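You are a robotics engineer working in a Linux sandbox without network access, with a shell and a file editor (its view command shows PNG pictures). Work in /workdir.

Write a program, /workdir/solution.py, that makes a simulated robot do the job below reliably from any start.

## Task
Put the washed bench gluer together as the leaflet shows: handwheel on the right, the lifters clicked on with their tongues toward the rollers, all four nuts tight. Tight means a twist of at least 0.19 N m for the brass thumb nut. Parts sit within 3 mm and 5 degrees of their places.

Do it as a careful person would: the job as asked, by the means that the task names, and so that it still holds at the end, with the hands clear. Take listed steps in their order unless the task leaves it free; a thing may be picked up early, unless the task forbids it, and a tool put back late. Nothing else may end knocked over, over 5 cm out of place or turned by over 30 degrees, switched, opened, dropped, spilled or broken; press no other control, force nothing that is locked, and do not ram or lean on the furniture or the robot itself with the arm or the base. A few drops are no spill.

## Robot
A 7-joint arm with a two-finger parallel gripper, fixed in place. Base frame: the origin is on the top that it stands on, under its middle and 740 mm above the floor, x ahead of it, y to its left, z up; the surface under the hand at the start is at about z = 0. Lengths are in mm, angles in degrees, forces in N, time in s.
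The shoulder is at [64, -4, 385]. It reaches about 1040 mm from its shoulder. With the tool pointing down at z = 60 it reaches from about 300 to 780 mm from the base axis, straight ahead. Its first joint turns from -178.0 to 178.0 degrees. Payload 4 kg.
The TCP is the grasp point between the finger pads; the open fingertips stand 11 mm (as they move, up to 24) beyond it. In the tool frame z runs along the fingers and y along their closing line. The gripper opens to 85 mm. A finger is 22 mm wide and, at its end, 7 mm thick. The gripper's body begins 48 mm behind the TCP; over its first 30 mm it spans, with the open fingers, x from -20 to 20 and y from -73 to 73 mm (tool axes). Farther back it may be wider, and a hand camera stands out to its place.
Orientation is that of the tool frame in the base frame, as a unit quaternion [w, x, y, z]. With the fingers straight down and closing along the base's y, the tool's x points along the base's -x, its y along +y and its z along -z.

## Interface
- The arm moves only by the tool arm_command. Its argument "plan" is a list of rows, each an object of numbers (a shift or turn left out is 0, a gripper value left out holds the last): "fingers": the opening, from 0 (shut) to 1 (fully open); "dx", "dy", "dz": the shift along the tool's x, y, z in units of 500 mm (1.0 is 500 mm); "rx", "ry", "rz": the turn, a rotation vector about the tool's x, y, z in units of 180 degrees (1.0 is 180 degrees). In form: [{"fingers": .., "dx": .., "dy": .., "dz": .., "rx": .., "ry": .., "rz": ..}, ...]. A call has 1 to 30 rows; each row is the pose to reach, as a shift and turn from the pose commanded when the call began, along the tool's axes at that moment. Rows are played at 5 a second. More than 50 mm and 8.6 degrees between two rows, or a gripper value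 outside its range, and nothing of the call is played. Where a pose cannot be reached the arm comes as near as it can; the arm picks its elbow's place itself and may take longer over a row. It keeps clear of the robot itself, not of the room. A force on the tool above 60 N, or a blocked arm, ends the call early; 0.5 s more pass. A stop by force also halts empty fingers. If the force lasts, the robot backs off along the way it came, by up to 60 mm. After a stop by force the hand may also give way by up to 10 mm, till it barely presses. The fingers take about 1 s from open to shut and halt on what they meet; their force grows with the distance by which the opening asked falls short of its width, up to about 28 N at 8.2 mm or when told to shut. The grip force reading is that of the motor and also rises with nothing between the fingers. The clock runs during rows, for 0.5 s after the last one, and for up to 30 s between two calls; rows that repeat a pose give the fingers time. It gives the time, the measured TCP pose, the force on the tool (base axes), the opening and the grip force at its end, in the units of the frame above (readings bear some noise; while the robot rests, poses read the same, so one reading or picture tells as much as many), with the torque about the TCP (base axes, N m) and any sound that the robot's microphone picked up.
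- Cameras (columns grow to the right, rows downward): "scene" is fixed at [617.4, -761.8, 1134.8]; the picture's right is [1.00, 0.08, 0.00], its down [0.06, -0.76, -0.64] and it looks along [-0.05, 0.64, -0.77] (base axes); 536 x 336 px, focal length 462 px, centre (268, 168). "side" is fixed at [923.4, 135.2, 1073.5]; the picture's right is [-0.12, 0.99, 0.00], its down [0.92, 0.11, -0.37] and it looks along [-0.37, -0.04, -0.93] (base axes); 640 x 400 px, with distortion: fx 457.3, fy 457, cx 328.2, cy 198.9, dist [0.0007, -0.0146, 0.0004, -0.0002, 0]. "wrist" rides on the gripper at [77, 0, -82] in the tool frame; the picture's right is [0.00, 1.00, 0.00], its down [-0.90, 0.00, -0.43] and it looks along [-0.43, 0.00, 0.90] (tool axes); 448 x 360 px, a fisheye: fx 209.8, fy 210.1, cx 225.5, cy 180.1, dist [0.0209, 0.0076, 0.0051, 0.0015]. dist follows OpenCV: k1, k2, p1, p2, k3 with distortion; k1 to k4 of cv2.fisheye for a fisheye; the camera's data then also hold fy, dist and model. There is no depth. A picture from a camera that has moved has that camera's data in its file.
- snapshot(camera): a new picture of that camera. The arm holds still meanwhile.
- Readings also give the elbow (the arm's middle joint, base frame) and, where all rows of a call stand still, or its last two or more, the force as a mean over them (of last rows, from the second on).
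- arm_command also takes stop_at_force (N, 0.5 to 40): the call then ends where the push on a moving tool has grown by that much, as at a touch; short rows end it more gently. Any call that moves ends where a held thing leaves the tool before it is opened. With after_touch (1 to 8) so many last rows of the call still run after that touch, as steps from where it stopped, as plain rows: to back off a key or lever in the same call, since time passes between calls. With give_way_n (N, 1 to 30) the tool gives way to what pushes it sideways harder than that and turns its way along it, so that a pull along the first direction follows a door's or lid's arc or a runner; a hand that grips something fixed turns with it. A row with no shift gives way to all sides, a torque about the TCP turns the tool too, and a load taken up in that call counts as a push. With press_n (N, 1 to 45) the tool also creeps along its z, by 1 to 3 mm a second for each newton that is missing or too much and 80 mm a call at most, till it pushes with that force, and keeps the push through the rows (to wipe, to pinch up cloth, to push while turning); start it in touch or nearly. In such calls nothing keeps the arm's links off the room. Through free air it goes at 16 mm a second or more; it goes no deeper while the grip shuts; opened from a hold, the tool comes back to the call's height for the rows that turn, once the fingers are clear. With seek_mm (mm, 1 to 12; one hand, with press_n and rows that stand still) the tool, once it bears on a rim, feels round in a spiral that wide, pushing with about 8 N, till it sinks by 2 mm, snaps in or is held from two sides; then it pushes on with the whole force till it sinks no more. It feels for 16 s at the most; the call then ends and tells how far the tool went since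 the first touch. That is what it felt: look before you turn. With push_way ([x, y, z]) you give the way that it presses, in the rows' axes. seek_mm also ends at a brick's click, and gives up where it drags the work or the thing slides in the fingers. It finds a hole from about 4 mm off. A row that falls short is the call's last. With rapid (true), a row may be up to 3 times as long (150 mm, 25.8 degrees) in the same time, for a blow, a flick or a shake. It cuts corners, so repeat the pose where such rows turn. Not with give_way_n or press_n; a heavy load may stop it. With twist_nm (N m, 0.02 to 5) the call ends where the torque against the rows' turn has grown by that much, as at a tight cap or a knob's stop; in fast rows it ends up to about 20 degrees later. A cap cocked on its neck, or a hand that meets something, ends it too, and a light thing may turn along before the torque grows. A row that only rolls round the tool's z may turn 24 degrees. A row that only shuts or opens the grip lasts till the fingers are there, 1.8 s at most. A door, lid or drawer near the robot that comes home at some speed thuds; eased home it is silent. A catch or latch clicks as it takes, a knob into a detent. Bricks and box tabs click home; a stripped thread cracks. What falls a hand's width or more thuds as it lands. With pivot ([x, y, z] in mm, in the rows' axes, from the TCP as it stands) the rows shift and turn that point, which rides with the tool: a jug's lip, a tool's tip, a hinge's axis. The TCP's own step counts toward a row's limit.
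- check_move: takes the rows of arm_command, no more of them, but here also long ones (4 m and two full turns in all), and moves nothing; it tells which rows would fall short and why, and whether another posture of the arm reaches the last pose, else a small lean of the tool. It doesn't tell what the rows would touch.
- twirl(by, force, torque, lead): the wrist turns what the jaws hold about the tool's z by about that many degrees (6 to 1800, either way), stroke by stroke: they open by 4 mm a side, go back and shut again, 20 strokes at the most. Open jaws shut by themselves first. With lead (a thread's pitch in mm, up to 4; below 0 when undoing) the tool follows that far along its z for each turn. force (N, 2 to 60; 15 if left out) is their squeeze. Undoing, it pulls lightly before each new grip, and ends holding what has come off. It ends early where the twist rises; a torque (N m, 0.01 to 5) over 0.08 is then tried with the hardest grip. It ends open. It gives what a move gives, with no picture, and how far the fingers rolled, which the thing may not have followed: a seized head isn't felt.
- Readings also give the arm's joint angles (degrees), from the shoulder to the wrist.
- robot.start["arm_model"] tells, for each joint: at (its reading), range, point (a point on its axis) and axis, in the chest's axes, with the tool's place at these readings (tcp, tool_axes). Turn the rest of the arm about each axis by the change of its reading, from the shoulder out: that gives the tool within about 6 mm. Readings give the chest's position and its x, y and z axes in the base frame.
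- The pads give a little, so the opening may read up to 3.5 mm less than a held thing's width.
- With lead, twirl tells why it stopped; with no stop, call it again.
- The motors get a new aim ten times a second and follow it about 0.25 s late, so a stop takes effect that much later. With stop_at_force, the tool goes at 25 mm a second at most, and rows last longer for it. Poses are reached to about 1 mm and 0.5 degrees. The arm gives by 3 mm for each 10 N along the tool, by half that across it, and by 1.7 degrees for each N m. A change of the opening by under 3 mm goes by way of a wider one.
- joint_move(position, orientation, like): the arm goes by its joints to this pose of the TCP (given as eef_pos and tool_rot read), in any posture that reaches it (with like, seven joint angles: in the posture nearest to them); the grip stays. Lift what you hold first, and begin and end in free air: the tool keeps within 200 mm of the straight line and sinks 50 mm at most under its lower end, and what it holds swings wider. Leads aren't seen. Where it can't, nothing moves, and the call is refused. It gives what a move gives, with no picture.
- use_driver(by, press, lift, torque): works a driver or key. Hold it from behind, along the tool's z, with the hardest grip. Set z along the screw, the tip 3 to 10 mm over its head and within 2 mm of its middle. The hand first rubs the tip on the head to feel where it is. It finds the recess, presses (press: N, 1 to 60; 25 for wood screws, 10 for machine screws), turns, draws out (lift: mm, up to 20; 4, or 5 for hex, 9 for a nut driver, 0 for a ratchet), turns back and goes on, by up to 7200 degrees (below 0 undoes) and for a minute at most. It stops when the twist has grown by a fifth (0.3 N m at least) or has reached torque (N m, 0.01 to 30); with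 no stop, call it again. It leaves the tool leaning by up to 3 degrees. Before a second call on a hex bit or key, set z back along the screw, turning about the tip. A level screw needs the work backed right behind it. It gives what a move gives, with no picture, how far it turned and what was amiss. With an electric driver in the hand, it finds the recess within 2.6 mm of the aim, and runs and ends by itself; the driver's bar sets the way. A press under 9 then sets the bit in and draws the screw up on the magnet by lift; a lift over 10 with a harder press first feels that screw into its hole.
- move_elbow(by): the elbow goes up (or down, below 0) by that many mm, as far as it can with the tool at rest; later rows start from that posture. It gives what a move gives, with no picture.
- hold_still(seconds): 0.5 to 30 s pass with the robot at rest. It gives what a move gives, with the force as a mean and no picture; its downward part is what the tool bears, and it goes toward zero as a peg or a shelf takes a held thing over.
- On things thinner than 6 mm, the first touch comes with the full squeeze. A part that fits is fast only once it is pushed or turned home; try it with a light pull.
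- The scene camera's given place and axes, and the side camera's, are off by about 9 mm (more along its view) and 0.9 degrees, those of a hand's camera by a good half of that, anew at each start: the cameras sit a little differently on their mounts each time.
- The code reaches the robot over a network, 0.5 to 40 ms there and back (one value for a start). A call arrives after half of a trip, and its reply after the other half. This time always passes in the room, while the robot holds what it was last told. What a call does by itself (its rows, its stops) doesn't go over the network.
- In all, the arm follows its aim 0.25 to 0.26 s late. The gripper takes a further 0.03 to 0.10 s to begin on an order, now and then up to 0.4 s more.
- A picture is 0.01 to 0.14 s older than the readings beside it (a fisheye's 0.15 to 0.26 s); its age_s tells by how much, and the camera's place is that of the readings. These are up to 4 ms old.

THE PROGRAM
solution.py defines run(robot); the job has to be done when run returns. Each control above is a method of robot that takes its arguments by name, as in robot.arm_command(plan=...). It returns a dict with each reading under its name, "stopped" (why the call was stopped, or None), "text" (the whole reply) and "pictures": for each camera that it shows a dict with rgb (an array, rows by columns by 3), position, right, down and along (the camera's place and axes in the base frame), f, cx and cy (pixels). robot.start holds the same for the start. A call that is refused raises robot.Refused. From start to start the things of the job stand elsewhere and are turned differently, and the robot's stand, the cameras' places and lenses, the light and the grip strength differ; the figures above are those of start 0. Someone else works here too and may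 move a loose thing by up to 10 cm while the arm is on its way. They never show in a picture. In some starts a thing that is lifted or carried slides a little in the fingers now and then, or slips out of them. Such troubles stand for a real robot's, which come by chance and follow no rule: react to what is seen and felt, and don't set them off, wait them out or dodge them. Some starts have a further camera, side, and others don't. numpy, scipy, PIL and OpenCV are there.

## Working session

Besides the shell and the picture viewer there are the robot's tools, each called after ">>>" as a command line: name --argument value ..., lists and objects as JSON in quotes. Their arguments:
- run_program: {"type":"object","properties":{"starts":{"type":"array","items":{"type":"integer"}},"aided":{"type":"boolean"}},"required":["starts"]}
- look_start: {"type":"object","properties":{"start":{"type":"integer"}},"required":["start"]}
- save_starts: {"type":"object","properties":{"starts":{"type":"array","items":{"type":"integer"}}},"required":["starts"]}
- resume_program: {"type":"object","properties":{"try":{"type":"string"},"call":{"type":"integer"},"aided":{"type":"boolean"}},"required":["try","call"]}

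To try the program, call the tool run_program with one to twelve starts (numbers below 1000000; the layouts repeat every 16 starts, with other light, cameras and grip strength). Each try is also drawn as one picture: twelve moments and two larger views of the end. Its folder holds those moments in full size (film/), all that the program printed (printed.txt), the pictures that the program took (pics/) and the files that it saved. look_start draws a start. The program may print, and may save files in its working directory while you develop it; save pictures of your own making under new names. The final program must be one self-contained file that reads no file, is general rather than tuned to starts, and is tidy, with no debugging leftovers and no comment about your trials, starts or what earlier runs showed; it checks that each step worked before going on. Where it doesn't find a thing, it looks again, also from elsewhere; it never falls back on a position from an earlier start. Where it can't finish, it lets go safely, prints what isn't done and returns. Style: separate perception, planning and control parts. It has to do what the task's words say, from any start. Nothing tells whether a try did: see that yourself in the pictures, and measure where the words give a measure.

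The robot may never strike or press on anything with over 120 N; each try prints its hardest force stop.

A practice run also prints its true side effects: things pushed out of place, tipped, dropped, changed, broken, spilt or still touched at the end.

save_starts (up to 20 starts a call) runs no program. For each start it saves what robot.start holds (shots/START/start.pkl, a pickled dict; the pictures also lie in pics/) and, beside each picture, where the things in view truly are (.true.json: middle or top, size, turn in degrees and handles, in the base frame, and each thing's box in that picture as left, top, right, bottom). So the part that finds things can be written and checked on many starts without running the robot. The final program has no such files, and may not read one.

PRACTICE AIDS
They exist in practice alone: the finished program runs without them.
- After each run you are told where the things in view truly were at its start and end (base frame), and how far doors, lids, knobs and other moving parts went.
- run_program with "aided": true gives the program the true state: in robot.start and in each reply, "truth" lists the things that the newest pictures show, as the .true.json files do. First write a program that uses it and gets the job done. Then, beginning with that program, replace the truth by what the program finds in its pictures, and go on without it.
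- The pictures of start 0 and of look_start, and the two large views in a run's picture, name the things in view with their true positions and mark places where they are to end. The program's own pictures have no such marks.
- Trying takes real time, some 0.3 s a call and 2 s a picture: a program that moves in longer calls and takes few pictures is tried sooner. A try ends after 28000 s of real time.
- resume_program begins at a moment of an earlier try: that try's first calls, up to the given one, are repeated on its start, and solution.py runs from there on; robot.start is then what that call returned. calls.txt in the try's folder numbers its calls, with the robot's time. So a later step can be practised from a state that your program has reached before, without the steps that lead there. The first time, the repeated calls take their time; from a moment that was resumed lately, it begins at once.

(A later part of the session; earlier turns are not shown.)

```bash
cd /workdir; cat src/h_grasp.py src/i_control.py
```

```text
def spun(kind, T, angles):
    """T turned about the thing's own axis of symmetry, counted from where its y axis is level."""
    if kind.spin is None:
        return [T]
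    up = T[2, :3]
    level = np.degrees(np.arctan2(-up[1], up[2]) if kind.spin is X else np.arctan2(up[1], up[0]))
    return [T @ pose(R=turn_about(kind.spin, level + a)) for a in angles]


def poses_like(kind, T):
    """The poses in which a thing looks and fits as it does at T."""
    return [U for twin in kind.twins for U in spun(kind, T @ twin, range(-180, 180, 15))]


class Hold:
    """A way to take a thing: the tool's pose in the thing's frame, and the thing's pose in the shut hand."""

    HOVER = 70.0

    def __init__(self, thing, grip, grasp, in_hand, cost):
        self.thing, self.grip, self.grasp, self.in_hand, self.cost = thing, grip, grasp, in_hand, cost
        self.opening = None

    @property
    def tool(self):
        return self.thing.T @ self.grasp

    def backed(self, by):
        return self.tool @ pose(-by * Z)

    @property
    def pads(self):
        return (fingertip(self.grip.width) - 6) * Z

    def shut_at(self, tool):
        """Allows for the tool having shut a little off its aim; across the pads the fingers put that right."""
        off = inverse(tool @ pose(self.pads)) @ self.tool @ pose(self.pads)
        slip = pose(off[:3, 3] * (1, 0, 1), turn(rotvec_of(off[:3, :3]) * Y))
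        self.in_hand = pose(self.pads) @ slip @ pose(-self.pads) @ self.in_hand

    def eased(self, goal):
        """A pose on the bench, tipped on its edge so that the tool leans less; let go there, the thing settles at goal."""
        pointing = goal[:3, :3] @ self.in_hand[2, :3]
        if self.thing.kind.spin is X or degrees_apart(pointing, -Z) < 35:
            return goal
        ahead, middle = unit(pointing * (1, 1, 0)), apply(goal, self.thing.kind.middle)
        feet = apply(goal, self.thing.shape.corners)
        edge = max(feet[feet[:, 2] < feet[:, 2].min() + 0.6], key=lambda p: p @ ahead)
        by = min(np.degrees(np.arctan2((edge - middle) @ ahead, middle[2])) - 18, degrees_apart(pointing, -Z) - 35)
        return pose(edge, turn_about(np.cross(Z, ahead), np.clip(by, 0, 35))) @ pose(-edge) @ goal

    @property
    def load(self):
        return self.thing.shape, self.in_hand


def holds_of(thing, reach, askews=(0,)):
    """The holds that the arm reaches, the best first: square to the thing, over its middle, and deep.

    askews: angles by which the pads may lean against the faces; the thing then tips into line as they shut.
    """
    found = []
    for T, grip, side in itertools.product(spun(thing.kind, thing.T, range(-90, 90, 15)), thing.kind.grips, (1, -1)):
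        closing = side * grip.axis
        down = max((s * a for a in np.eye(3) for s in (1, -1) if a @ closing == 0), key=lambda a: -T[2, :3] @ a)
        if -T[2, :3] @ down < 0.55 or (thing.kind.spin is X and down[0]):
            continue
        along, half = np.cross(closing, down), np.abs(down) @ grip.half
        deepest = min(2 * half - 2.5, 24.0)
        depths = np.linspace(deepest, grip.least, int(np.clip((deepest - grip.least) / 1.5, 0, 7)) + 1)
        for tilt, askew in itertools.product(range(-50, 51, 10), (0,) if thing.kind.spin is X else askews):
            R = turn_about(closing, tilt) @ np.c_[along, closing, down]
            sin, cos = np.sin(np.radians(tilt)), np.cos(np.radians(tilt))
            tips = grip.centre + np.sign(tilt) * 8 * ramp(abs(tilt), 5, 35) * cos * along - (half + 11 * abs(sin)) * down
            back, lopsided = pose(-fingertip(grip.width) * Z), turn_about(along, askew) @ R
            tool = T @ pose(tips + deepest * down, lopsided) @ back
            lean = degrees_apart(tool[:3, 2], -Z)
            cost = max(reach.strain(tool), reach.strain(tool @ pose(-Hold.HOVER * Z)), reach.strain(shifted(tool, 45 * Z)))
            cost += grip.cost + 0.1 * lean + 0.05 * abs(tilt) + 0.7 * abs(askew)
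            cost += sum(8 * ramp(angle_between(tool, missed), 45, 0) for missed in thing.missed_from)
            if lean > 56 or not np.isfinite(cost):
                continue
            for shift, depth in itertools.product(grip.shifts, depths):
                if depth - grip.width / 2 * np.sin(np.radians(abs(askew))) >= grip.least - 2:
                    at = tips + shift * along + depth * down
                    found.append(Hold(thing, grip, inverse(thing.T) @ T @ pose(at, lopsided) @ back, inverse(pose(at, R) @ back),
                                      cost + 0.12 * abs(shift) + 4 * (1 - depth / deepest)))
    return sorted(found, key=lambda hold: hold.cost)


class Planner:
    """Chooses how to take a thing so that it can be put on its seat, or put down where that becomes possible."""

    RELEASE_PLAY, MOST_LEAN = 5.0, 55.0

    def __init__(self, reach, scene):
        self.reach, self.scene = reach, scene

    def space(self, *without):
        return Space(self.reach, self.scene.things(*without), 0.0)

    def can_take(self, hold, space, margin):
        """Whether the hand gets in, shuts and lifts without touching anything else.  Sets the hold's opening."""
        width, tool = hold.grip.width, hold.tool
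        if any(space.arm_room(shifted(tool, rise * Z), width, 4.0) < margin for rise in (0, 20, 45)):
            return False
        for opening in np.minimum(width + np.array([16.0, 12.0, 8.0]), Arm.FULL_OPENING):
            if (gap(hand_shape(opening), tool, hold.thing, 4.0) > 1.5
                    and all(space.arm_room(hold.backed(by), opening, 4.0) >= margin for by in (0, 15, 35, hold.HOVER))):
                hold.opening = opening
                return True
        return False

    def placing(self, hold, goals, lean, rise, space, release_at=lambda goal: goal):
        """The best of the goal poses at which the hand can put the thing down from above and let go, with its cost."""
        options = []
        for goal in (T for T in goals if T[2, :3] @ hold.in_hand[2, :3] < 0.05):
            tool = release_at(goal) @ inverse(hold.in_hand)
            tilt = degrees_apart(tool[:3, 2], -Z)
            if tilt < lean + 2:
                options.append((0.1 * tilt + max(self.reach.strain(tool), self.reach.strain(shifted(tool, rise * Z))),
                                len(options), goal, tool))
        for cost, _, goal, tool in sorted(o for o in options if np.isfinite(o[0]))[:8]:
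            least = 3.5
            for up, play in itertools.product((0, 12, 30, rise), (0, self.RELEASE_PLAY)):
                if least >= 1.2:
                    least = min(least, space.arm_room(shifted(tool, up * Z), hold.grip.width + play, 3.5) + 0.15 * play)
            if least >= 1.2:
                return cost + ramp(least, 3.5, 1.2), goal
        return np.inf, None

    def to_seat(self, thing, seat, *gone):
        """A hold and the goal pose that take a thing straight to its seat, or None."""
        space, holds = self.space(thing, *gone), holds_of(thing, self.reach)
        goals, placings = poses_like(seat.kind, self.scene.frame.T @ seat.place), {}
        for margin in (3.0, 1.2):
            best, least = None, np.inf
            for hold in itertools.takewhile(lambda h: h.cost < least - 0.3, holds):
                key = (hold.in_hand.round(1) + 0.0).tobytes()
                if key not in placings:
                    placings[key] = self.placing(hold, goals, seat.lean, seat.entry + 30, space)
                cost, goal = placings[key]
                if hold.cost + cost < least and self.can_take(hold, space, margin):
                    best, least = (hold, goal), hold.cost + cost
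            if best:
                return best
        return None

    def bare_spots(self, thing, count):
        """Bare spots of the bench within easy reach, with room around them for the thing and the fingers."""
        need, space, costs = np.linalg.norm(thing.shape.high - thing.shape.low) / 2, self.space(), []
        for spot, room in self.scene.bare:
            if room > 0.6 * need + 15:
                room = min([room] + [t.shape.clearance(apply(inverse(t.T), [spot + 6 * Z]))[0] for t in space.things])
                radius = np.linalg.norm((spot - self.reach.shoulder)[:2])
                cost = (10 * ramp(room - need, 45, 0) + 15 * ramp(space.link_gaps(pose(spot, Reach.DOWN)).min(), 70, 0)
                        + abs(radius - 470) / 40 + np.linalg.norm(spot - thing.middle) / 200)
                costs.append((cost, len(costs), spot))
        spots = []
        for _, _, spot in sorted(costs):
            if len(spots) < count and all(np.linalg.norm(spot - other) > 60 for other in spots):
                spots.append(spot)
        return spots

    def suits(self, hold, lie):
        """Whether the hand would keep off the bench while it sets the thing down in this way of lying."""
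        kind = hold.thing.kind
        goals = np.array(poses_like(kind, kind.lies[lie]))
        tools = (hold.eased(goal) @ inverse(hold.in_hand) for goal in goals[goals[:, 2, :3] @ hold.in_hand[2, :3] < 0.05])
        return any(degrees_apart(T[:3, 2], -Z) < self.MOST_LEAN and apply(T, hand_shape(hold.grip.width).corners)[:, 2].min() > 1.3
                   for T in tools)

    def bench_placings(self, holds, lie, spot, space):
        """For each turn of a thing at a spot, the first of the holds that can set it down so; the handiest first."""
        kind, found = holds[0].thing.kind, []
        flat_disc = kind.spin is Z and abs(kind.lies[lie][2, 2]) > 0.5
        for yaw in (0,) if flat_disc else range(0, 360, 30):
            T = flat_pose(*spot[:2], 0, yaw) @ kind.lying(kind.lies[lie])
            if all(gap(kind.shape, T, t, 20.0) > 15 for t in space.things):
                goals = poses_like(kind, T)
                placings = ((*self.placing(hold, goals, self.MOST_LEAN, 45, space, hold.eased), hold) for hold in holds)
                found += itertools.islice(((c + h.cost, h, goal) for c, goal, h in placings if goal is not None), 1)
        return [option[1:] for option in sorted(found, key=lambda option: option[0])]

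    def leads_on(self, thing, goal, lie, seat):
        """Whether a thing put down at goal could go on from there: to its seat, or to a better way of lying."""
        kind, space = thing.kind, self.space(thing)
        if lie == 0:
            return seat is None or self.to_seat(Thing(kind, goal), seat, thing) is not None
        better = [i for i, T in enumerate(kind.lies) if T[2, 2] > kind.lies[lie][2, 2] + 0.5]
        return any(self.suits(h, i) and self.can_take(h, space, 1.5) for h in holds_of(Thing(kind, goal), self.reach) for i in better)

    def to_bench(self, thing, seat=None, held=None):
        """A hold and a goal pose that put a thing down on bare bench, as near upright as can be, or None."""
        kind, space, spots = thing.kind, self.space(thing), self.bare_spots(thing, 6)
        can_take = functools.cache(lambda hold, margin: hold is held or self.can_take(hold, space, margin))

        def rank(lie):
            return -round(kind.lies[lie][2, 2]), -max(T[2] @ (*thing.T[2, :3], 0) for T in poses_like(kind, kind.lies[lie]))

        for askews, margin in (((0,), 1.5), ((0, -8, 8, -16, 16, -25, 25), 0.6)):
            holds = [held] if held else holds_of(thing, self.reach, askews)
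            for lie in sorted(range(len(kind.lies)), key=rank):
                fitting = list(itertools.islice((h for h in holds if self.suits(h, lie) and can_take(h, margin)), 24))
                choices = (choice for spot in spots if fitting
                           for choice in self.bench_placings(fitting, lie, spot, space)[:12 if lie else 3])
                first = None
                for hold, goal in itertools.islice(choices, 24):
                    if self.leads_on(thing, goal, lie, seat):
                        return hold, goal
                    first = first or (hold, goal)
                if first:
                    return first
        return None

    def way_out(self, hold):
        """Shifts that lift a thing clear: straight up, or first out from under what overhangs it."""
        thing, space = hold.thing, self.space(hold.thing)
        near = [(t, min(gap(thing.shape, thing.T, t, 4.0), 3.0)) for t in space.things if gap(thing.shape, thing.T, t, 90.0) < 90]

        def spare(way):
            corners = [np.zeros(3), *way, way[-1] + 45 * Z]
            steps = np.vstack([np.linspace(a, b, int(np.linalg.norm(b - a) / 6) + 2)[1:] for a, b in zip(corners, corners[1:])])
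            least = 0.0
            for d in steps:
                gained = 0.3 * max(np.abs(d).sum() - 6, 0)
                least = min([least, space.arm_room(shifted(hold.tool, d), hold.grip.width, 2.0) - 1.0]
                            + [gap(thing.shape, shifted(thing.T, d), t, 4.0) - min(at_rest + gained, 3.0) for t, at_rest in near])
                if least < -6:
                    break
            return least

        aside = [far * turn_about(Z, bearing)[:, 0] for far in (12, 25, 50) for bearing in range(0, 360, 30)]
        best, most = None, -np.inf
        for way in [[45 * Z]] + [[4 * Z, 4 * Z + d, 45 * Z + d] for d in aside]:
            left = spare(way)
            if left > most + 0.5:
                best, most = way, left
            if most > -1.0:
                break
        return best

    def in_the_way(self, thing):
        """A loose part that lies on top of the thing, or None."""
        for other in self.scene.loose:
            if other is not thing and other.kind in PARTS and other.middle[2] > thing.middle[2]:
                if min(gap(thing.shape, shifted(thing.T, rise * Z), other, 1.0) for rise in (4, 8, 14, 22)) < -1.5:
                    return other
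        return None


# ===================================================================== control

class Arm:
    """Moves the robot, and keeps its newest readings."""

    FULL_OPENING, CLEAR_HEIGHT, ELBOW_ASTRAY = 85.0, 390.0, 225.0

    def __init__(self, robot):
        self.robot, self.reach, self.sounds = robot, Reach(robot.start), []
        self.note(robot.start)

    def note(self, reply):
        w, x, y, z = reply["tool_rot"]
        self.T = pose(reply["eef_pos"], Rotation.from_quat([x, y, z, w]).as_matrix())
        self.opening, self.force = reply["gripper_width"], np.array(reply["force"])
        self.reply, self.stopped = reply, reply["stopped"]
        self.sounds += re.findall(r"snap|pop", str(reply.get("heard")))

    @property
    def clicked(self):
        return self.sounds[-1:] == ["snap"]

    def call(self, control, **arguments):
        try:
            self.note(getattr(self.robot, control)(**arguments))
        except self.robot.Refused as refusal:
            raise Trouble(f"the robot refused {control}: {refusal}") from None

    def rows(self, poses, opening=None):
        plan, spin = [], np.zeros(3)
        for T in poses:
            step = inverse(self.T) @ T
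            short = rotvec_of(step[:3, :3])
            spin = min(short, short - 2 * np.pi * unit(short), key=lambda r: np.linalg.norm(r - spin))
            values = np.r_[step[:3, 3] / 500, spin / np.pi]
            plan.append(dict(zip(("dx", "dy", "dz", "rx", "ry", "rz"), map(float, values))))
            if opening is not None:
                plan[-1]["fingers"] = float(np.clip(opening / self.FULL_OPENING, 0, 1))
        return plan

    def can_follow(self, path):
        """Asks the robot whether it would get through these poses."""
        keep = np.unique(np.linspace(0, len(path) - 1, 30).round().astype(int))
        try:
            return not self.robot.check_move(plan=self.rows([path[i] for i in keep])).get("would fall short")
        except self.robot.Refused:
            return True

    def follow(self, path, speed=45.0, opening=None, **options):
        """Goes through the poses at speed (mm a row), starting and stopping softly.  False if it was stopped."""
        path = [self.T] + list(path)
        rate = min(8.0, speed / 3)
        effort = np.cumsum([0] + [max(distance(A, B) / speed, angle_between(A, B) / rate, 1e-6)
                                  for A, B in zip(path, path[1:])])
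        calls = int(effort[-1] / 20) + 1
        for start in np.arange(calls) * effort[-1] / calls:
            count = int(effort[-1] / calls + 1) + (4 if speed > 8 else 0)
            pace = np.minimum(np.minimum(np.arange(count) + 1, (count - np.arange(count)) * 0.7), 3 if speed > 8 else 0.7)
            marks = np.interp(start + np.cumsum(pace) / pace.sum() * effort[-1] / calls, effort, np.arange(len(path)))
            poses = [between(path[i], path[i + 1], m - i) for m in marks for i in [min(int(m), len(path) - 2)]]
            self.call("arm_command", plan=self.rows(poses, opening), **options)
            if self.stopped or distance(self.T, poses[-1]) > 12:
                return False
        return True

    def feel(self, T, force, speed=4.0):
        """Goes straight to T, or until it touches something.  False if it did."""
        return self.follow([T], speed, stop_at_force=force)

    def settle(self, T, tolerance, tries=4):
        """Corrects the pose by small steps till the readings are within tolerance."""
        for _ in range(tries):
            if distance(self.T, T) < tolerance and angle_between(self.T, T) < 0.3:
                break
            self.call("arm_command", plan=self.rows([between(self.T, T, 0.5), between(self.T, T, 0.85)]))

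    def press(self, force, seek=None):
        """Pushes straight down with a force; with seek it first feels round for the way in."""
        options = {"seek_mm": seek} if seek else {}
        self.call("arm_command", plan=[{}] * 3, press_n=force, push_way=(-self.T[2, :3]).tolist(), **options)

    def rub(self, shift, force):
        """Shifts aside and back while pushing down, so that a part slips off a ledge that it has caught on."""
        plan = self.rows([shifted(self.T, share * shift) for share in (0, 0, 0, 0.5, 1, 1, 1, 0.5, 0.2, 0.2)])
        self.call("arm_command", plan=plan, press_n=force, push_way=(-self.T[2, :3]).tolist())

    def twirl(self, by, torque):
        """Screws on with the hardest grip, and ends open.  True if the twist rose to torque."""
        self.call("twirl", by=float(np.clip(by, 6, 1800)), force=60, torque=torque, lead=THREAD_PITCH)
        return "twist" in str(self.stopped)

    def wrench(self, by, torque):
        """Rolls slowly with the hardest grip, which may slip, then opens and goes back.  True if the twist rose to torque."""
        start, opening = self.T, self.opening
        self.set_fingers(0)
        self.call("arm_command", plan=[{"rz": by / 180 * (i + 1) / 30} for i in range(30)], twist_nm=torque)
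        firm = "torque" in str(self.stopped)
        self.set_fingers(opening)
        self.follow([start])
        self.settle(start, 0.7, 2)
        return firm

    def set_fingers(self, opening):
        self.call("arm_command", plan=self.rows([self.T] * 3, opening))

    def elbow_off(self):
        return np.linalg.norm(self.reach.elbow(self.T) - self.reply["elbow"])

    def raise_elbow(self, allowed=60.0):
        """Brings the elbow back over the arm, since the plans count on that."""
        if allowed < self.elbow_off() < self.ELBOW_ASTRAY:
            self.call("move_elbow", by=float(max(self.reach.elbow(self.T)[2] - self.reply["elbow"][2], 0) + 5))

    def go_along(self, path, space, speed, opening):
        """Follows a path in stretches, between which the elbow is raised.  False if the elbow would not keep clear."""
        while path:
            count = space.stretch(self.reply["joint angles"], [self.T] + path)
            if not count and self.elbow_off() > 20.0:
                self.raise_elbow(20.0)
                count = space.stretch(self.reply["joint angles"], [self.T] + path)
            if not count and self.elbow_off() > 45.0 or self.elbow_off() > self.ELBOW_ASTRAY:
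                return False
            count = max(count, 1)
            *_, guess = self.reach.drifting_elbows(self.reply["joint angles"], [self.T] + path[:count])  # dev
            if not self.follow(path[:count], speed, opening):
                raise Trouble(f"the arm stopped on its way: {self.stopped}")
            log("elbow", count, len(path), "miss", np.linalg.norm(guess - self.reply["elbow"]), "off", self.elbow_off(), "room", space.link_gaps(self.T, np.array(self.reply["elbow"])), "q", np.round(self.reply["joint angles"]))
            path = path[count:]
            self.raise_elbow(20.0 if path else 60.0)
        return True

    def unwind(self, B):
        """Changes to the elbow-up posture, high over everything, and ends above B."""
        here, there = self.reach.coordinates(self.T), self.reach.coordinates(B)
        height = self.CLEAR_HEIGHT
        if here[2] < height:
            self.follow([self.reach.pose_at(np.r_[here[:2], z, here[3:]]) for z in np.linspace(here[2], height, 8)[1:]])
        if self.T[2, 3] < height - 40:
            raise Trouble("the arm cannot rise to change its posture")
        T = self.reach.pose_at((there[0], np.clip(there[1], 380, 600), height, 0, 0, there[5]))
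        x, y, z, w = map(float, Rotation.from_matrix(T[:3, :3]).as_quat())
        self.call("joint_move", position=T[:3, 3].tolist(), orientation=[w, x, y, z], like=self.reach.joints(T).tolist())

    def travel(self, B, space, opening, load=None, speed=45.0):
        """Goes to B through free room.  With a load the grip stays as it is."""
        self.raise_elbow()
        for tries_left in (3, 2, 1, 0):
            path = space.route(self.T, B, max(opening, self.opening), load, self.reply["joint angles"][6])
            if path is None:
                raise Trouble("there is no free way for the hand")
            unwound = tries_left < 3 and self.elbow_off() < 60.0
            if self.can_follow(path):
                if self.go_along(path, space, speed, None if load else opening):
                    return
            elif unwound:
                break
            if tries_left:
                self.unwind(B)
        raise Trouble("the place is out of the arm's reach")

    def picture(self, camera="wrist"):
        self.call("hold_still", seconds=0.6)
        return self.robot.snapshot(camera=camera)["pictures"][camera]
```

```bash
cd /workdir; cat src/j_eyes.py; cat src/k_job.py | head -200
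```

```text
class Eyes:
    """Takes the hand camera to where it is needed, and keeps the scene up to date."""

    SURVEY = (((-200, 50), (-170, -130), (170, -130), (200, 50)), ((380, 50), (370, -110), (-370, -110), (-380, 50)),
              ((-550, 50), (-540, -110), (540, -110), (550, 50)), ((0, -250), (0, 150)))

    def __init__(self, arm, scene):
        self.arm, self.scene = arm, scene
        self.mount, self.offset, self.tone, self.overviews = np.eye(4), np.zeros(3), None, []

    def view(self):
        view = View(self.arm.picture(), self.arm.opening, self.tone)
        view.correct(self.mount, self.offset)
        return view

    def look(self, target, span, level=0.0, wish=None):
        """A view of target from about span away, or None.  The hand keeps above level."""
        space = Space(self.arm.reach, self.scene.things(), level)
        for T in itertools.islice(space.viewpoints(target, span, self.arm.T, wish), 3):
            with contextlib.suppress(Trouble):
                self.arm.travel(T, space, Arm.FULL_OPENING)
                return self.view()
        return None

    def find_station(self):
        """Finds the frame and the leaflet behind it, from high above."""
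        start = [View(p, self.arm.opening if name == "wrist" else None) for name, p in self.arm.robot.start["pictures"].items()]
        around = [turn_about(Z, bearing) @ (480, 0, 0) for bearing in (0, 40, 80, -40, -80)]
        for place in [T[:3, 3] for T in guess_frames(start, (300, 0), 800)] + around:
            view = self.look(place, 450, 270.0)
            frame = view and find_frame(view, place)
            if frame:
                break
        else:
            raise Trouble("the gluer's frame is nowhere to be seen")
        self.tone, self.scene.frame = bench_tone_around(view, frame), frame
        self.scene.fixed.append(frame)
        views = [view]
        for x in (0, -250, 250):
            views += filter(None, [self.look(apply(frame.T, (x, 270, 120)), 380, 270.0)])
            leaflet = find_leaflet(views, frame)
            if leaflet and leaflet.score > 0.3:
                break
        if leaflet:
            self.scene.fixed.append(leaflet)
        return self.calibrate(views, leaflet)

    def calibrate(self, views, leaflet):
        """Measures the frame's pose and the camera's mounting from several sides.  Returns all views taken."""
        frame, offsets = self.scene.frame, []
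        sightings = [Thing(FRAME, frame.T, view=frame.view)]
        side = 1 if self.arm.reach.coordinates(self.arm.T)[5] > 0 else -1
        for lean, roll in ((0, 125), (0, 50), (-25, 50), (-25, -50), (0, -50), (0, -125)):
            view = self.look(apply(frame.T, 30 * Z), 240, 0.0, (lean, side * roll))
            if view:
                views.append(view)
                offsets.append(self.arm.T[:3, 3] - apply(view.given, inverse(CAMERA_MOUNT)[:3, 3]))
                self.offset = np.median(offsets, 0)
                sighting = sight_frame(view, frame.T)
                if sighting.score > 0.55:
                    sightings.append(sighting)
                self.mount, frame.T = solve_mount(sightings, self.offset)
        if len(sightings) < 4:
            raise Trouble("the frame cannot be measured")
        for view in views:
            view.bench = self.tone
            view.__dict__.pop("paints", None)
            view.correct(self.mount, self.offset)
        if leaflet:
            leaflet.T = max(leaflet, find_leaflet(views[:3], frame) or leaflet, key=lambda t: t.score).T
        return views

    def survey(self, views, kinds, fallen=False):
        """Looks over the bench in widening rings till all things of these kinds are known."""
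        frame = self.scene.frame
        for number, ring in enumerate(self.SURVEY):
            if any(self.scene.missing(kind) > 0 for kind in kinds):
                views += filter(None, [self.look(apply(frame.T, (x, y, 0)), 270) for x, y in ring])
                self.scene.discover(views, frame.T @ pose(-30 * Y), (min(400 + 150 * number, 600), 330), fallen)
        return views

    def overlook(self):
        """Takes pictures of the gluer from two sides, and keeps them to tell later what has changed."""
        side = 1 if self.arm.reach.coordinates(self.arm.T)[5] > 0 else -1
        views = [self.look(apply(self.scene.frame.T, 50 * Z), 240, wish=(0, roll * side)) for roll in (75, -75)]
        self.overviews = list(filter(None, views))

    def look_again(self, before):
        """A new view from where an earlier one was taken, or None."""
        with contextlib.suppress(Trouble):
            self.arm.travel(before.tool, Space(self.arm.reach, self.scene.things(), 0.0), Arm.FULL_OPENING)
            self.arm.settle(before.tool, 0.6)
            return self.view()
        return None

    def search(self, kind, point):
        """Looks for a thing that has fallen onto the gluer, or lies askew near a point."""
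        known, middle = self.scene.things(), apply(self.scene.frame.T, 50 * Z)
        pairs = [(before, after) for before in self.overviews[::-1] for after in [self.look_again(before)] if after]
        views = [after for _, after in pairs]
        votes = [paint_votes(kind, after, known, changes(before, after, middle)) for before, after in pairs]
        place, support = Volume(views, votes, middle - (170, 170, 47), middle + (170, 170, 80), 6.0, known).best_place(20.0)
        log("search", kind.name, apply(inverse(self.scene.frame.T), place), support)
        for roll in (0, 110, -110):
            for view in filter(None, [self.look(place, 160, wish=(0, roll))]):
                views.append(view)
                votes.append(paint_votes(kind, view, known))
        dump(kind=kind, pairs=pairs, views=views, known=known, place=place, frame=self.scene.frame)
        found = fit_anyhow(kind, place, views, votes, known)
        log("found", found.score, found.middle, found.T[2, :3])
        for view in views[2:]: show(view, [found], f"f{views.index(view)}")  # dev
        self.scene.add(found)

    def find_lost(self, kind, point):
        """Looks for a thing that was lost over a point."""
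        self.inspect(point)
        if self.scene.missing(kind, Scene.CERTAIN) > 0:
            self.search(kind, point)

    def inspect(self, point):
        """Looks closely at a place, for things in any way of lying."""
        view = self.look(point, 190)
        if view:
            self.scene.review(view)
            self.scene.discover([view], flat_pose(*point[:2]), (170, 170), fallen=True)

    def locate(self, kind):
        """The loose things of a kind; if none is trusted, it looks at the doubtful places and then everywhere."""
        def known(trust=Scene.SURE):
            return [t for t in self.scene.loose if t.kind is kind and t.trust >= trust]
        for attempt in range(2):
            hints = sorted((t for t in self.scene.hints if t.kind is kind), key=lambda t: -t.score)
            while hints and not known():
                place = hints[0].middle
                self.inspect(place)
                hints = [t for t in hints if np.linalg.norm(t.middle - place) > 60]
            if known():
                return known()
            self.scene.hints = [t for t in self.scene.hints if t.kind is not kind]
            if not attempt:
                self.survey([], [kind], fallen=True)
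        if not known(-np.inf):
            raise Trouble(f"no {kind.name} is to be seen")
        return known(-np.inf)


class Hand:
    """Takes things, carries them and puts them down, and knows what it holds."""

    EMPTY = 1.0

    def __init__(self, arm, eyes, planner):
        self.arm, self.eyes, self.planner, self.scene = arm, eyes, planner, eyes.scene
        self.hold, self.parted_at, self.doubts = None, np.zeros(3), 0

    @property
    def held_pose(self):
        return self.arm.T @ self.hold.in_hand

    def tool_for(self, goal, rise=0.0):
        return shifted(goal @ inverse(self.hold.in_hand), rise * Z)

    def height_over(self, goal):
        middle = self.hold.thing.kind.middle
        return (apply(self.held_pose, middle) - apply(goal, middle))[2]

    def grips(self, grip):
        return max(grip.width - 3.5, self.EMPTY) < self.arm.opening < grip.width + 3.0

    def approach(self, thing, plan):
        """Hovers over a thing and plans anew till a close look bears the plan out.  Returns plan's hold and goal."""
        choice = plan(thing)
        for _ in range(4):
            if choice is None:
                return None, None
            hold, before = choice[0], thing.T
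            self.arm.travel(hold.backed(hold.HOVER), self.planner.space(), Arm.FULL_OPENING)
            view = self.eyes.view()
            self.scene.review(view)
            self.scene.discover([view], flat_pose(*thing.middle[:2]), (150, 150), thing not in self.scene.loose)
            if thing not in self.scene.loose:
                raise Trouble(f"the {thing.kind.name} is no longer where it was")
            log("hover", thing.kind.name, thing.middle, "moved", distance(before, thing.T), angle_between(before, thing.T), "score", thing.score)
            if (distance(before, thing.T) < 5 and angle_between(before, thing.T) < 5
                    and self.planner.can_take(hold, self.planner.space(thing), 1.0)):
                return choice
            choice = plan(thing)
        raise Trouble(f"the {thing.kind.name} cannot be made out")

    def take(self, hold):
        """Goes down from over the thing, shuts the fingers on it and lifts it."""
        arm, thing = self.arm, hold.thing
        arm.follow([hold.backed(hold.HOVER - 10)], 6.0, hold.opening)
        if arm.feel(hold.backed(12), 6.0, 5.0):
            arm.feel(hold.tool, 4.0, 3.0)
        short = (inverse(hold.tool) @ arm.T)[2, 3]
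        log("short", short, arm.stopped) if abs(short) > 2.5 else None
        if abs(short) < 2.5 or not arm.stopped:
            arm.settle(hold.tool, 1.0, 2)
        if distance(arm.T, hold.tool) < 3.0:
            hold.shut_at(arm.T)
            arm.set_fingers(0)
            log("grip", arm.opening, hold.grip.width, "off", apply(inverse(arm.T), hold.tool[:3, 3]), "force", arm.reply["grip_force"])
            if self.grips(hold.grip):
                return self.lift(hold)
            arm.set_fingers(hold.opening)
        arm.follow([hold.backed(hold.HOVER)], 12.0)
        thing.missed_from.append(hold.tool)
        self.eyes.inspect(thing.middle)
        raise Trouble(f"the fingers missed the {thing.kind.name}")

    def lift(self, hold):
        """Lifts what the fingers have shut on; if it does not come along as it should, puts it back."""
        arm, thing = self.arm, hold.thing
        path = [arm.T] + [shifted(arm.T, d) for d in self.planner.way_out(hold)]
        log("way out", path[-1][:3, 3] - path[0][:3, 3]) if len(path) > 2 else None
        self.scene.loose.remove(thing)
        self.hold = hold
        for T in path[1:]:
            if not arm.follow([T], 8.0 if T is path[-1] else 4.0):
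                break
        try:
            self.check()
        except Trouble:
            if arm.opening > self.EMPTY:
                arm.follow(path[-2::-1], 2.0, stop_at_force=4.0)
                self.let_go(hold.opening)
                self.eyes.inspect(thing.middle)
            raise

    def check(self):
        """Makes sure that the thing is still held, and measures how it sits in the fingers."""
        hold = self.hold
        view = self.eyes.view()
        found = fit_held(hold.thing.kind, hold.in_hand, hold.pads, view, self.scene.things())
        show(view, [Thing(hold.thing.kind, view.tool @ hold.in_hand), found])
        log("held", found.score, "w", self.arm.opening, "force", self.arm.force)
        if not self.grips(hold.grip) or found.score < 0.3 - 0.08 * self.doubts:
            self.doubts += self.grips(hold.grip)
            raise Trouble(f"the {hold.thing.kind.name} is not in the fingers as it was taken")
        hold.in_hand = inverse(view.tool) @ found.T
        return view

    def carry(self, goal, rise):
        self.arm.travel(self.tool_for(goal, rise), self.planner.space(), self.hold.grip.width, self.hold.load, 30.0)
        return self.check()

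    def lower(self, seat, goal):
        """Lets the part down into its guides by touch, feeling for them if need be.  True if it went in."""
        def is_in(within):
            return self.grips(self.hold.grip) and (self.height_over(goal) < seat.stop + within or self.arm.clicked)

        arm, above = self.arm, self.tool_for(goal, seat.entry + 4)
        if arm.feel(above, 5.0, 5.0):
            arm.settle(above, 0.5, 2)
            arm.feel(self.tool_for(goal, seat.stop - 4), 5.0, 2.0)
        log("down", (apply(self.held_pose, seat.kind.middle) - apply(goal, seat.kind.middle)) @ self.scene.frame.T[:3, :3], arm.sounds[-1:])
        if not is_in(2.5) and self.grips(self.hold.grip):
            arm.press(9.0, 3.0)
            log("seek", (apply(self.held_pose, seat.kind.middle) - apply(goal, seat.kind.middle)) @ self.scene.frame.T[:3, :3])
        return is_in(4.8)

    def let_go(self, opening=None):
        """Opens the fingers a little and draws the hand up."""
        hold, self.hold, self.parted_at = self.hold, None, self.held_pose[:3, 3]
        self.arm.set_fingers(opening or hold.grip.width + Planner.RELEASE_PLAY)
        self.withdraw()

    def withdraw(self):
        self.arm.feel(shifted(self.arm.T, 30 * Z), 8.0, 5.0)
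        self.arm.follow([shifted(self.arm.T, 30 * Z)], 15.0)

    def put_down(self, goal):
        """Sets the thing down on the bench, by touch."""
        release = self.hold.eased(goal)
        self.arm.travel(self.tool_for(release, 40), self.planner.space(), self.hold.grip.width, self.hold.load, 30.0)
        if self.arm.feel(self.tool_for(release, 10), 3.0, 4.0):
            self.arm.feel(self.tool_for(release, -6), 2.5, 1.5)
        log("put down at", self.height_over(release), self.arm.force, "eased", angle_between(goal, release), goal[2, :3])
        self.scene.loose.append(Thing(self.hold.thing.kind, goal))
        self.let_go()

    def empty(self):
        """After trouble: sets down what is held, or looks for it where it was lost."""
        if self.hold is None:
            return
        self.arm.call("hold_still", seconds=0.5)
        thing, place = self.hold.thing, self.held_pose[:3, 3] * (1, 1, 0)
        self.arm.feel(shifted(self.arm.T, max(140 - self.held_pose[2, 3], 10) * Z), 15.0, 5.0)
        if self.arm.opening > self.EMPTY:
            thing.T = self.held_pose
            choice = self.planner.to_bench(thing, held=self.hold)
            if choice is None:
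                raise Trouble(f"there is no room to put the {thing.kind.name} down")
            self.put_down(choice[1])
            place = choice[1][:3, 3]
        self.hold, self.parted_at = None, place
        self.eyes.find_lost(thing.kind, place)


class Job:
    """Fits the parts one by one, and checks each."""

    def __init__(self, robot):
        self.arm, self.scene = Arm(robot), Scene()
        self.eyes, self.planner = Eyes(self.arm, self.scene), Planner(self.arm.reach, self.scene)
        self.hand = Hand(self.arm, self.eyes, self.planner)
        self.todo, self.flaws = list(SEATS), []

    def get_to_know_bench(self):
        self.scene.map_bare_bench(self.eyes.survey(self.eyes.find_station(), PARTS))

    def choose(self, kind):
        """The handiest loose thing of a kind."""
        def rank(t):
            return t.setbacks, self.planner.in_the_way(t) is not None, t.score < Scene.CERTAIN, distance(t.T, self.scene.frame.T)
        return min(self.eyes.locate(kind), key=rank)

    def fetch(self, seat):
        """Gets a part for this seat into the hand, held so that it can be fitted.  Returns its goal pose."""
        for _ in range(6):
            thing = self.choose(seat.kind)
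            thing.setbacks += 1
            cover = self.planner.in_the_way(thing)
            if not cover:
                hold, goal = self.hand.approach(thing, lambda t: self.planner.to_seat(t, seat))
                if hold:
                    self.hand.take(hold)
                    return goal
            hold, goal = self.hand.approach(cover or thing, lambda t: self.planner.to_bench(t, None if cover else seat))
            if not hold:
                self.eyes.inspect(thing.middle)
                raise Trouble(f"the fingers cannot get at the {(cover or thing).kind.name}")
            self.hand.take(hold)
            self.hand.put_down(goal)
            thing.setbacks -= 1
        raise Trouble(f"the {seat.kind.name} cannot be held as it needs to be")

    def insert(self, seat, goal):
        """Carries the held part over its seat and lets it down; if it will not go in, looks at it anew."""
        arm, hand = self.arm, self.hand
        for _ in range(3):
            hand.carry(goal, seat.entry + 25)
            checkpoint(self, f"over{SEATS.index(seat)}", goal=goal)
```

```bash
cd /workdir; cat src/k_job.py | tail -n +201; cat dev/rec.py dev/e8.py
```

```text
            if hand.lower(seat, goal):
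                return
            arm.feel(shifted(arm.T, (seat.entry + 15 - min(hand.height_over(goal), seat.entry)) * Z), 15.0, 4.0)
        raise Trouble(f"the {seat.kind.name} will not go onto its seat")

    def release(self, seat, goal):
        """Pushes the part home where it needs that, and lets go of it."""
        if seat.kind is LIFTER and not self.arm.clicked:
            self.arm.press(10.0)
        if seat.kind in (BLOCK, STRAP):
            self.arm.rub(2.0 * unit(seat.place[0, 3] * self.scene.frame.T[:3, 0]), 6.0)
            log("rub", self.hand.height_over(goal))
        self.hand.let_go()
        self.arm.set_fingers(Arm.FULL_OPENING)

    def is_on(self, seat):
        """Looks whether a part sits on this seat.  One that sits wrongly there counts as loose again.

        A nut that sinks past the thread's start without being turned is upside down.
        """
        kind, goal, others = seat.kind, self.goal_of(seat), self.scene.things()
        target, views = apply(goal, kind.middle), []
        for roll, least, play in ((None, 0.58, 3.0), (70, 0.58, 3.0), (-70, 0.5, 4.0)):
            at_hand = roll is None and np.linalg.norm(self.arm.T[:3, 3] - target) < 130
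            views += filter(None, [self.eyes.view() if at_hand else self.eyes.look(target, 200, wish=roll and (0, roll))])
            found = fit_seated(kind, goal, views, others, np.arange(0, seat.stop + 1, 4.0))
            log("confirm", found.score, "rise", highest_rise(found, goal), angle_between(found.T, goal))
            show(views[-1], [Thing(kind, goal), found])
            if found.score > least and abs(highest_rise(found, goal) - seat.stop) < play:
                return True
        found = fit_seated(kind, goal, views, others, np.arange(0, seat.entry + 1, 4.0))
        if kind is NUT and highest_rise(found, goal) < seat.stop:
            found.T = found.T @ kind.turned(X, 180)
        if found.score > 0.55 and highest_rise(found, goal) > 0 and not overlaps(found, self.scene.loose):
            self.scene.loose.append(found)
        return False

    def goal_of(self, seat):
        return self.scene.frame.T @ seat.place

    def go_over(self, point, opening, rolls):
        """Puts the upright fingers' tips 30 mm over a point of the gluer, and returns the pose that would touch it."""
        tools = [pose(point, self.scene.frame.T[:3, :3] @ turn_about(Z, roll) @ Reach.DOWN) @ pose(-fingertip(opening) * Z)
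                 for roll in rolls]
        tool = min(tools, key=lambda T: self.arm.reach.strain(T) + angle_between(T, self.arm.T) / 90)
        self.arm.travel(shifted(tool, 30 * Z), self.planner.space(), opening)
        return tool

    def click_home(self, lifter):
        """Presses on a lifter's back with shut fingers."""
        tool = self.go_over(apply(lifter.T, LIFTER.shape.high * Z), 0.0, range(0, 360, 90))
        self.arm.feel(shifted(tool, -4 * Z), 10.0, 2.0)
        self.hand.withdraw()

    def screw_down(self, nut):
        """Runs a nut that sits on its thread down to the strap."""
        arm, width, height, stiff = self.arm, NUT.grips[0].width, 7.5, False
        self.go_over(nut.T[:3, 3] + (height + 2.5) * Z, width + 12, range(0, 360, 15))
        arm.raise_elbow(25.0)
        for _ in range(8):
            found = fit_seated(NUT, nut.T, [self.eyes.view()], self.scene.things(nut), (height, 0, 4, 8))
            if found.score > 0.4:
                height = max(found.T[2, 3] - nut.T[2, 3], 0)
            log("nut", found.score, height, stiff, arm.reply["elbow"])
            tool = pose(nut.T[:3, 3] + (height + 2.5 + fingertip(width)) * Z, turn_about(Z, yaw_of(arm.T)) @ Reach.DOWN)
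            if distance(arm.T, tool) > 4 and not arm.feel(tool, 5.0, 3.0):
                raise Trouble("the fingers do not get round a thumb nut")
            arm.settle(tool, 0.7, 2)
            if stiff and height < 2.0:
                return
            stiff = arm.twirl(height / THREAD_PITCH * 360 + 200, 0.13)
            height = max(height - arm.reply["fingers rolled"] / 360 * THREAD_PITCH, 0)
        raise Trouble("a thumb nut does not run down its thread")

    def tighten(self):
        """Turns the nut between the fingers on, stroke by stroke, then tests that it stands the twist asked for."""
        checkpoint(self, f"snug{len(self.scene.fitted)}")
        arm = self.arm
        arm.follow([arm.T @ pose(R=turn_about(Z, min(arm.reply["joint angles"][6] + 65, 0)))])
        for _ in range(3):
            for _ in range(4):
                arm.wrench(90, TIGHT_TWIST + 0.14)
            if arm.wrench(60, TIGHT_TWIST + 0.03):
                return
        self.flaws.append("a thumb nut may not be tight")

    def secure(self, seat, part):
        """Clicks on or screws down a part that sits on its seat."""
        if seat.kind is LIFTER and not self.arm.clicked:
            self.click_home(part)
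        if seat.kind is NUT:
            self.screw_down(part)
            self.tighten()
            self.hand.withdraw()

    def place(self, seat):
        """Gets a part onto its seat, trying anew after trouble."""
        for tries_left in range(7, -1, -1):
            goal = None
            try:
                self.hand.empty()
                goal = self.fetch(seat)
                self.arm.sounds.clear()
                self.insert(seat, goal)
                self.release(seat, goal)
            except Trouble as trouble:
                log("TROUBLE", trouble)
                if not tries_left:
                    raise
                with contextlib.suppress(Trouble):
                    self.hand.empty()
            near = np.linalg.norm((self.hand.parted_at - self.goal_of(seat)[:3, 3])[:2]) < 100
            if goal is not None and self.hand.hold is None and near and self.is_on(seat):
                return
        raise Trouble(f"the {seat.kind.name} does not stay on its seat")

    def fit(self, seat):
        self.hand.doubts = 0
        self.eyes.overlook()
        self.place(seat)
        part = Thing(seat.kind, self.goal_of(seat))
        self.scene.loose = [t for t in self.scene.loose if not overlaps(t, [part])]
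        self.scene.fitted.append(part)
        for tries_left in (2, 1, 0):
            try:
                self.secure(seat, part)
                return self.todo.remove(seat)
            except Trouble as trouble:
                log("TROUBLE", trouble)
                if not tries_left:
                    raise
                self.hand.withdraw()

    def look_over(self):
        """Checks from two sides that the parts in sight are all still in their places."""
        target = apply(self.scene.frame.T, 70 * Z)
        views = list(filter(None, [self.eyes.look(target, 220, wish=(0, roll)) for roll in (60, -60)]))
        for part in self.scene.fitted:
            others = self.scene.things(part)
            if evidence(part.shape, part.T, views, others)[2] > 0.5:
                found = fit_seated(part.kind, part.T, views, others)
                log("final", part.kind.name, found.score, highest_rise(found, part.T))
                if found.score < 0.35 or abs(highest_rise(found, part.T)) > 4.0:
                    self.flaws.append(f"a {part.kind.name} does not look in place")

    def stand_clear(self):
        """Sets down what is still held, and takes the hand up out of the way."""
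        with contextlib.suppress(Trouble):
            self.hand.empty()
        if self.hand.hold is None and self.arm.T[2, 3] < 220:
            with contextlib.suppress(Trouble):
                self.arm.feel(shifted(self.arm.T, (220 - self.arm.T[2, 3]) * Z), 10.0, 5.0)


def run(robot):
    job = Job(robot)
    try:
        job.get_to_know_bench()
        for seat in SEATS:
            job.fit(seat)
        job.look_over()
    except Trouble as trouble:
        job.flaws.append(f"{trouble}; still to fit: {', '.join(seat.kind.name for seat in job.todo)}")
    finally:
        job.stand_clear()
    print("Not done: " + "; ".join(job.flaws) if job.flaws else "The bench gluer is put together.")


# ---- dev recorder
import pickle, time, os, sys, traceback, io, glob
np.set_printoptions(suppress=True, precision=2, linewidth=170)
REC = None
TROUBLES = [0, 99]
def log(*a):
    if a[0] == 'CHECKPOINT' and a[1].startswith('done'): TROUBLES[0] = 0
    TROUBLES[0] += a[0] == 'TROUBLE'
    if TROUBLES[0] > TROUBLES[1]: raise RuntimeError(f'gave up: {a}')
    print(f'[{REC.n}]', *[round(float(x), 2) if isinstance(x, (float, np.floating)) else x for x in a])
def show(v, things, name=None, width=None):
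    centre = things[0].middle; width = width or max(90, 2.3 * things[0].shape.radius); size = 400
    c = v.project(np.array([centre], float))[0]; k = size / (width * v.focus[0] / np.linalg.norm(v.eye - centre))
    M = np.array([[k, 0, size / 2 - k * c[0]], [0, k, size / 2 - k * c[1]]]); im = cv2.warpAffine(v.rgb, M, (size, size), flags=cv2.INTER_CUBIC).clip(0, 255).astype(np.uint8)
    for n, t in enumerate(things):
        P, _, w = visible_edges(t.shape, t.T, v, ())
        for u in v.project(apply(t.T, P)) * k + M[:, 2]: cv2.circle(im, tuple((u * 8).round().astype(int)), 5, [(255, 0, 0), (0, 255, 0), (0, 120, 255)][n % 3], -1, cv2.LINE_AA, 3)
    cv2.putText(im, f'{REC.n} {name or ""}', (4, 16), 0, 0.5, (255, 255, 0), 1)
    cv2.imwrite(f'o_{REC.n:04d}{name or ""}.png', im[..., ::-1])
class Rec:
    def __init__(s, robot, verbose=False):
        global REC; REC = s
        s._r = robot; s.start = robot.start; s.Refused = robot.Refused; s.n = 0; s.last = robot.start; s.verbose = verbose; s._hard = []
    def __getattr__(s, name):
        f = getattr(s._r, name)
        def g(**kw):
            try: r = f(**kw)
            except s.Refused as e: print('   REFUSED', name, str(e)[:300]); raise
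            s.n += 1
            if name == 'snapshot':
                pickle.dump(dict(pic=r['pictures'][kw['camera']], truth=r.get('truth'), last={k: v for k, v in s.last.items() if k not in ('pictures', 'truth')}), open(f's_{s.n:04d}.pkl', 'wb'))
            elif name == 'check_move':
                if r.get('would fall short'): print(f'   [{s.n}] check:', r['text'][:300].replace('\n', ' '))
            else:
                s.last = r
                extra = [l for l in r['text'].split('\n') if not l.startswith(('clock', 'eef_pos', 'tool_rot', 'force', 'wrist_torque', 'gripper_width', 'grip_force', 'joint angles', 'elbow', 'chest', 'joints allow', 'truth', 'mean force'))]
                hard = [l for l in extra if l.startswith(('hardest', 'stops so'))]
                if hard == getattr(s, '_hard', None): extra = [l for l in extra if l not in hard]
                s._hard = hard
                if s.verbose or r['stopped'] or extra:
                    print(f"   [{s.n}] {name[:8]} {len(kw.get('plan', []))} { {k: v for k, v in kw.items() if k != 'plan'} } t={r['clock']} p={r['eef_pos']} f={r['force']} m={r['wrist_torque']} w={r['gripper_width']} q7={round(r['joint angles'][6])}", ' | '.join(extra).replace('the force on the tool changed by as much as was asked; the commanded pose now lies on the row\'s line, as far al', 'TOUCH')[:300])
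            return r
        return g
_OBJ = {k: v for k, v in globals().items() if isinstance(v, Kind)}
_OBJ.update({k + '.shape': v.shape for k, v in list(_OBJ.items())})
_OBJ.update({f'{k}.grip{i}': g for k, v in list(_OBJ.items()) if isinstance(v, Kind) for i, g in enumerate(v.grips)})
_OBJ.update({c.__name__: c for c in list(globals().values()) if isinstance(c, type) and c.__module__ == Thing.__module__})
_OBJ.update({f'seat{i}': s for i, s in enumerate(SEATS)})
_IDS = {id(v): k for k, v in _OBJ.items()}
class _P(pickle.Pickler):
    def persistent_id(s, o):
        if isinstance(o, (View, Rec)): return 'none'
        return _IDS.get(id(o))
class _U(pickle.Unpickler):
    def persistent_load(s, k): return _OBJ.get(k)
def checkpoint(job, tag, **extra):
    job.arm.call('hold_still', seconds=0.5)
    with open(f'c_{REC.n:04d}_{tag}.pkl', 'wb') as f:
        pickle.dump(dict(n=REC.n, pos=job.arm.reply['eef_pos'], clock=job.arm.reply['clock'], q=job.arm.reply['joint angles']), f)
        _P(f).dump((job, extra))
    log('CHECKPOINT', tag)
def restore(robot):
    best = None
    for p in sorted(glob.glob('/workdir/runs/*/c_*.pkl')):
        h = pickle.load(open(p, 'rb'))
        d = np.linalg.norm(np.subtract(h['pos'], robot.start['eef_pos'])) + np.abs(np.subtract(h['q'], robot.start['joint angles'])).sum() + abs(h['clock'] - robot.start['clock'])
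        if best is None or d <= best[0]: best = d, p
    with open(best[1], 'rb') as f:
        h = pickle.load(f); job, extra = _U(f).load()
    robot.n = h['n']; job.arm.robot = robot; job.arm.note(robot.start); log('RESTORED', best)
    return job, extra
def dev(main):
    def run(robot):
        out = sys.stdout; sys.stdout = open('log.txt', 'w', buffering=1); t0 = time.time(); r = Rec(robot); end = 'ok'
        try: end = main(r) or end
        except Exception as e: traceback.print_exc(file=sys.stdout); end = repr(e)
        sys.stdout = out; print(end, 'real', round(time.time() - t0), 'calls', r.n)
    return run
class _PV(pickle.Pickler):
    def persistent_id(s, o): return 'none' if isinstance(o, Rec) else _IDS.get(id(o))
def dump(**kw):
    for v in [x for x in kw.get('views', [])] + [x for p in kw.get('pairs', []) for x in p]: v.__dict__.pop('slopes', None)
    import copy
    for k in ('known',): kw[k] = [copy.copy(t) for t in kw[k]]
    kw['frame'] = copy.copy(kw['frame'])
    for t in kw['known'] + [kw['frame']]: t.view = None
    with open(f'd_{REC.n:04d}.pkl', 'wb') as f: _PV(f).dump(kw)
def drop_test(seats, seed=0, stop=True):
    """Practice: lets go of the part once per listed seat somewhere over the frame."""
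    rng = np.random.default_rng(seed); left = set(seats); insert = Job.insert
    def patched(job, seat, goal):
        i = SEATS.index(seat)
        if i in left:
            left.discard(i); hand, arm = job.hand, job.arm
            path = job.planner.space().route(arm.T, hand.tool_for(goal, seat.entry + 25), hand.hold.grip.width, hand.hold.load, arm.reply['joint angles'][6])
            at = lambda T: apply(inverse(job.scene.frame.T) @ T @ hand.hold.in_hand, seat.kind.middle)
            over = [T for T in path if abs(at(T)[0]) < 100 and -75 < at(T)[1] < 62] or path[-1:]
            T = shifted(over[rng.integers(len(over))], np.r_[rng.normal(size=2) * 4, 2])
            arm.travel(T, job.planner.space(), hand.hold.grip.width, hand.hold.load, 30.0)
            log('DROP', seat.kind.name, at(arm.T)); arm.set_fingers(min(hand.hold.grip.width + 16, 85)); arm.set_fingers(0)
            raise Trouble('dropped for practice')
        return insert(job, seat, goal)
    Job.insert = patched

@dev
def run(robot):
    extra = {}
    if robot.start['clock'] < 1:
        job = Job(robot)
        job.get_to_know_bench()
        log('frame', job.scene.frame.T[:3, 3], yaw_of(job.scene.frame.T), 'mount', job.eyes.mount[:3, 3], job.eyes.offset)
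        log([(t.kind.name.split()[-1], round(float(t.score), 2)) for t in job.scene.fixed[3:] + job.scene.loose])
        checkpoint(job, 'survey')
    else:
        job, extra = restore(robot)
    for t in job.scene.things(): t.__dict__.setdefault('missed_from', [])
    job.eyes.overviews = []
    s = int(os.getcwd().split('start')[-1].split('_')[0]); drop_test(DROPS(s), s + SEED)
    if QUICK:
        Job.screw_down = lambda s, nut: setattr(nut, 'T', shifted(nut.T, 7.5 * Z)); Job.tighten = lambda s: None
    for seat in SEATS[len(job.scene.fitted):UPTO]:
        job.fit(seat)
        checkpoint(job, f'done{SEATS.index(seat)}')
    if not QUICK: job.look_over()
    job.stand_clear()
    return f'ok {job.flaws}'
UPTO, QUICK = 15, True
DROPS, SEED = (lambda s: range({16: 0, 17: 2, 18: 5, 19: 8, 20: 11, 21: 1}[s], 15)), 0
TROUBLES[1] = 2
```

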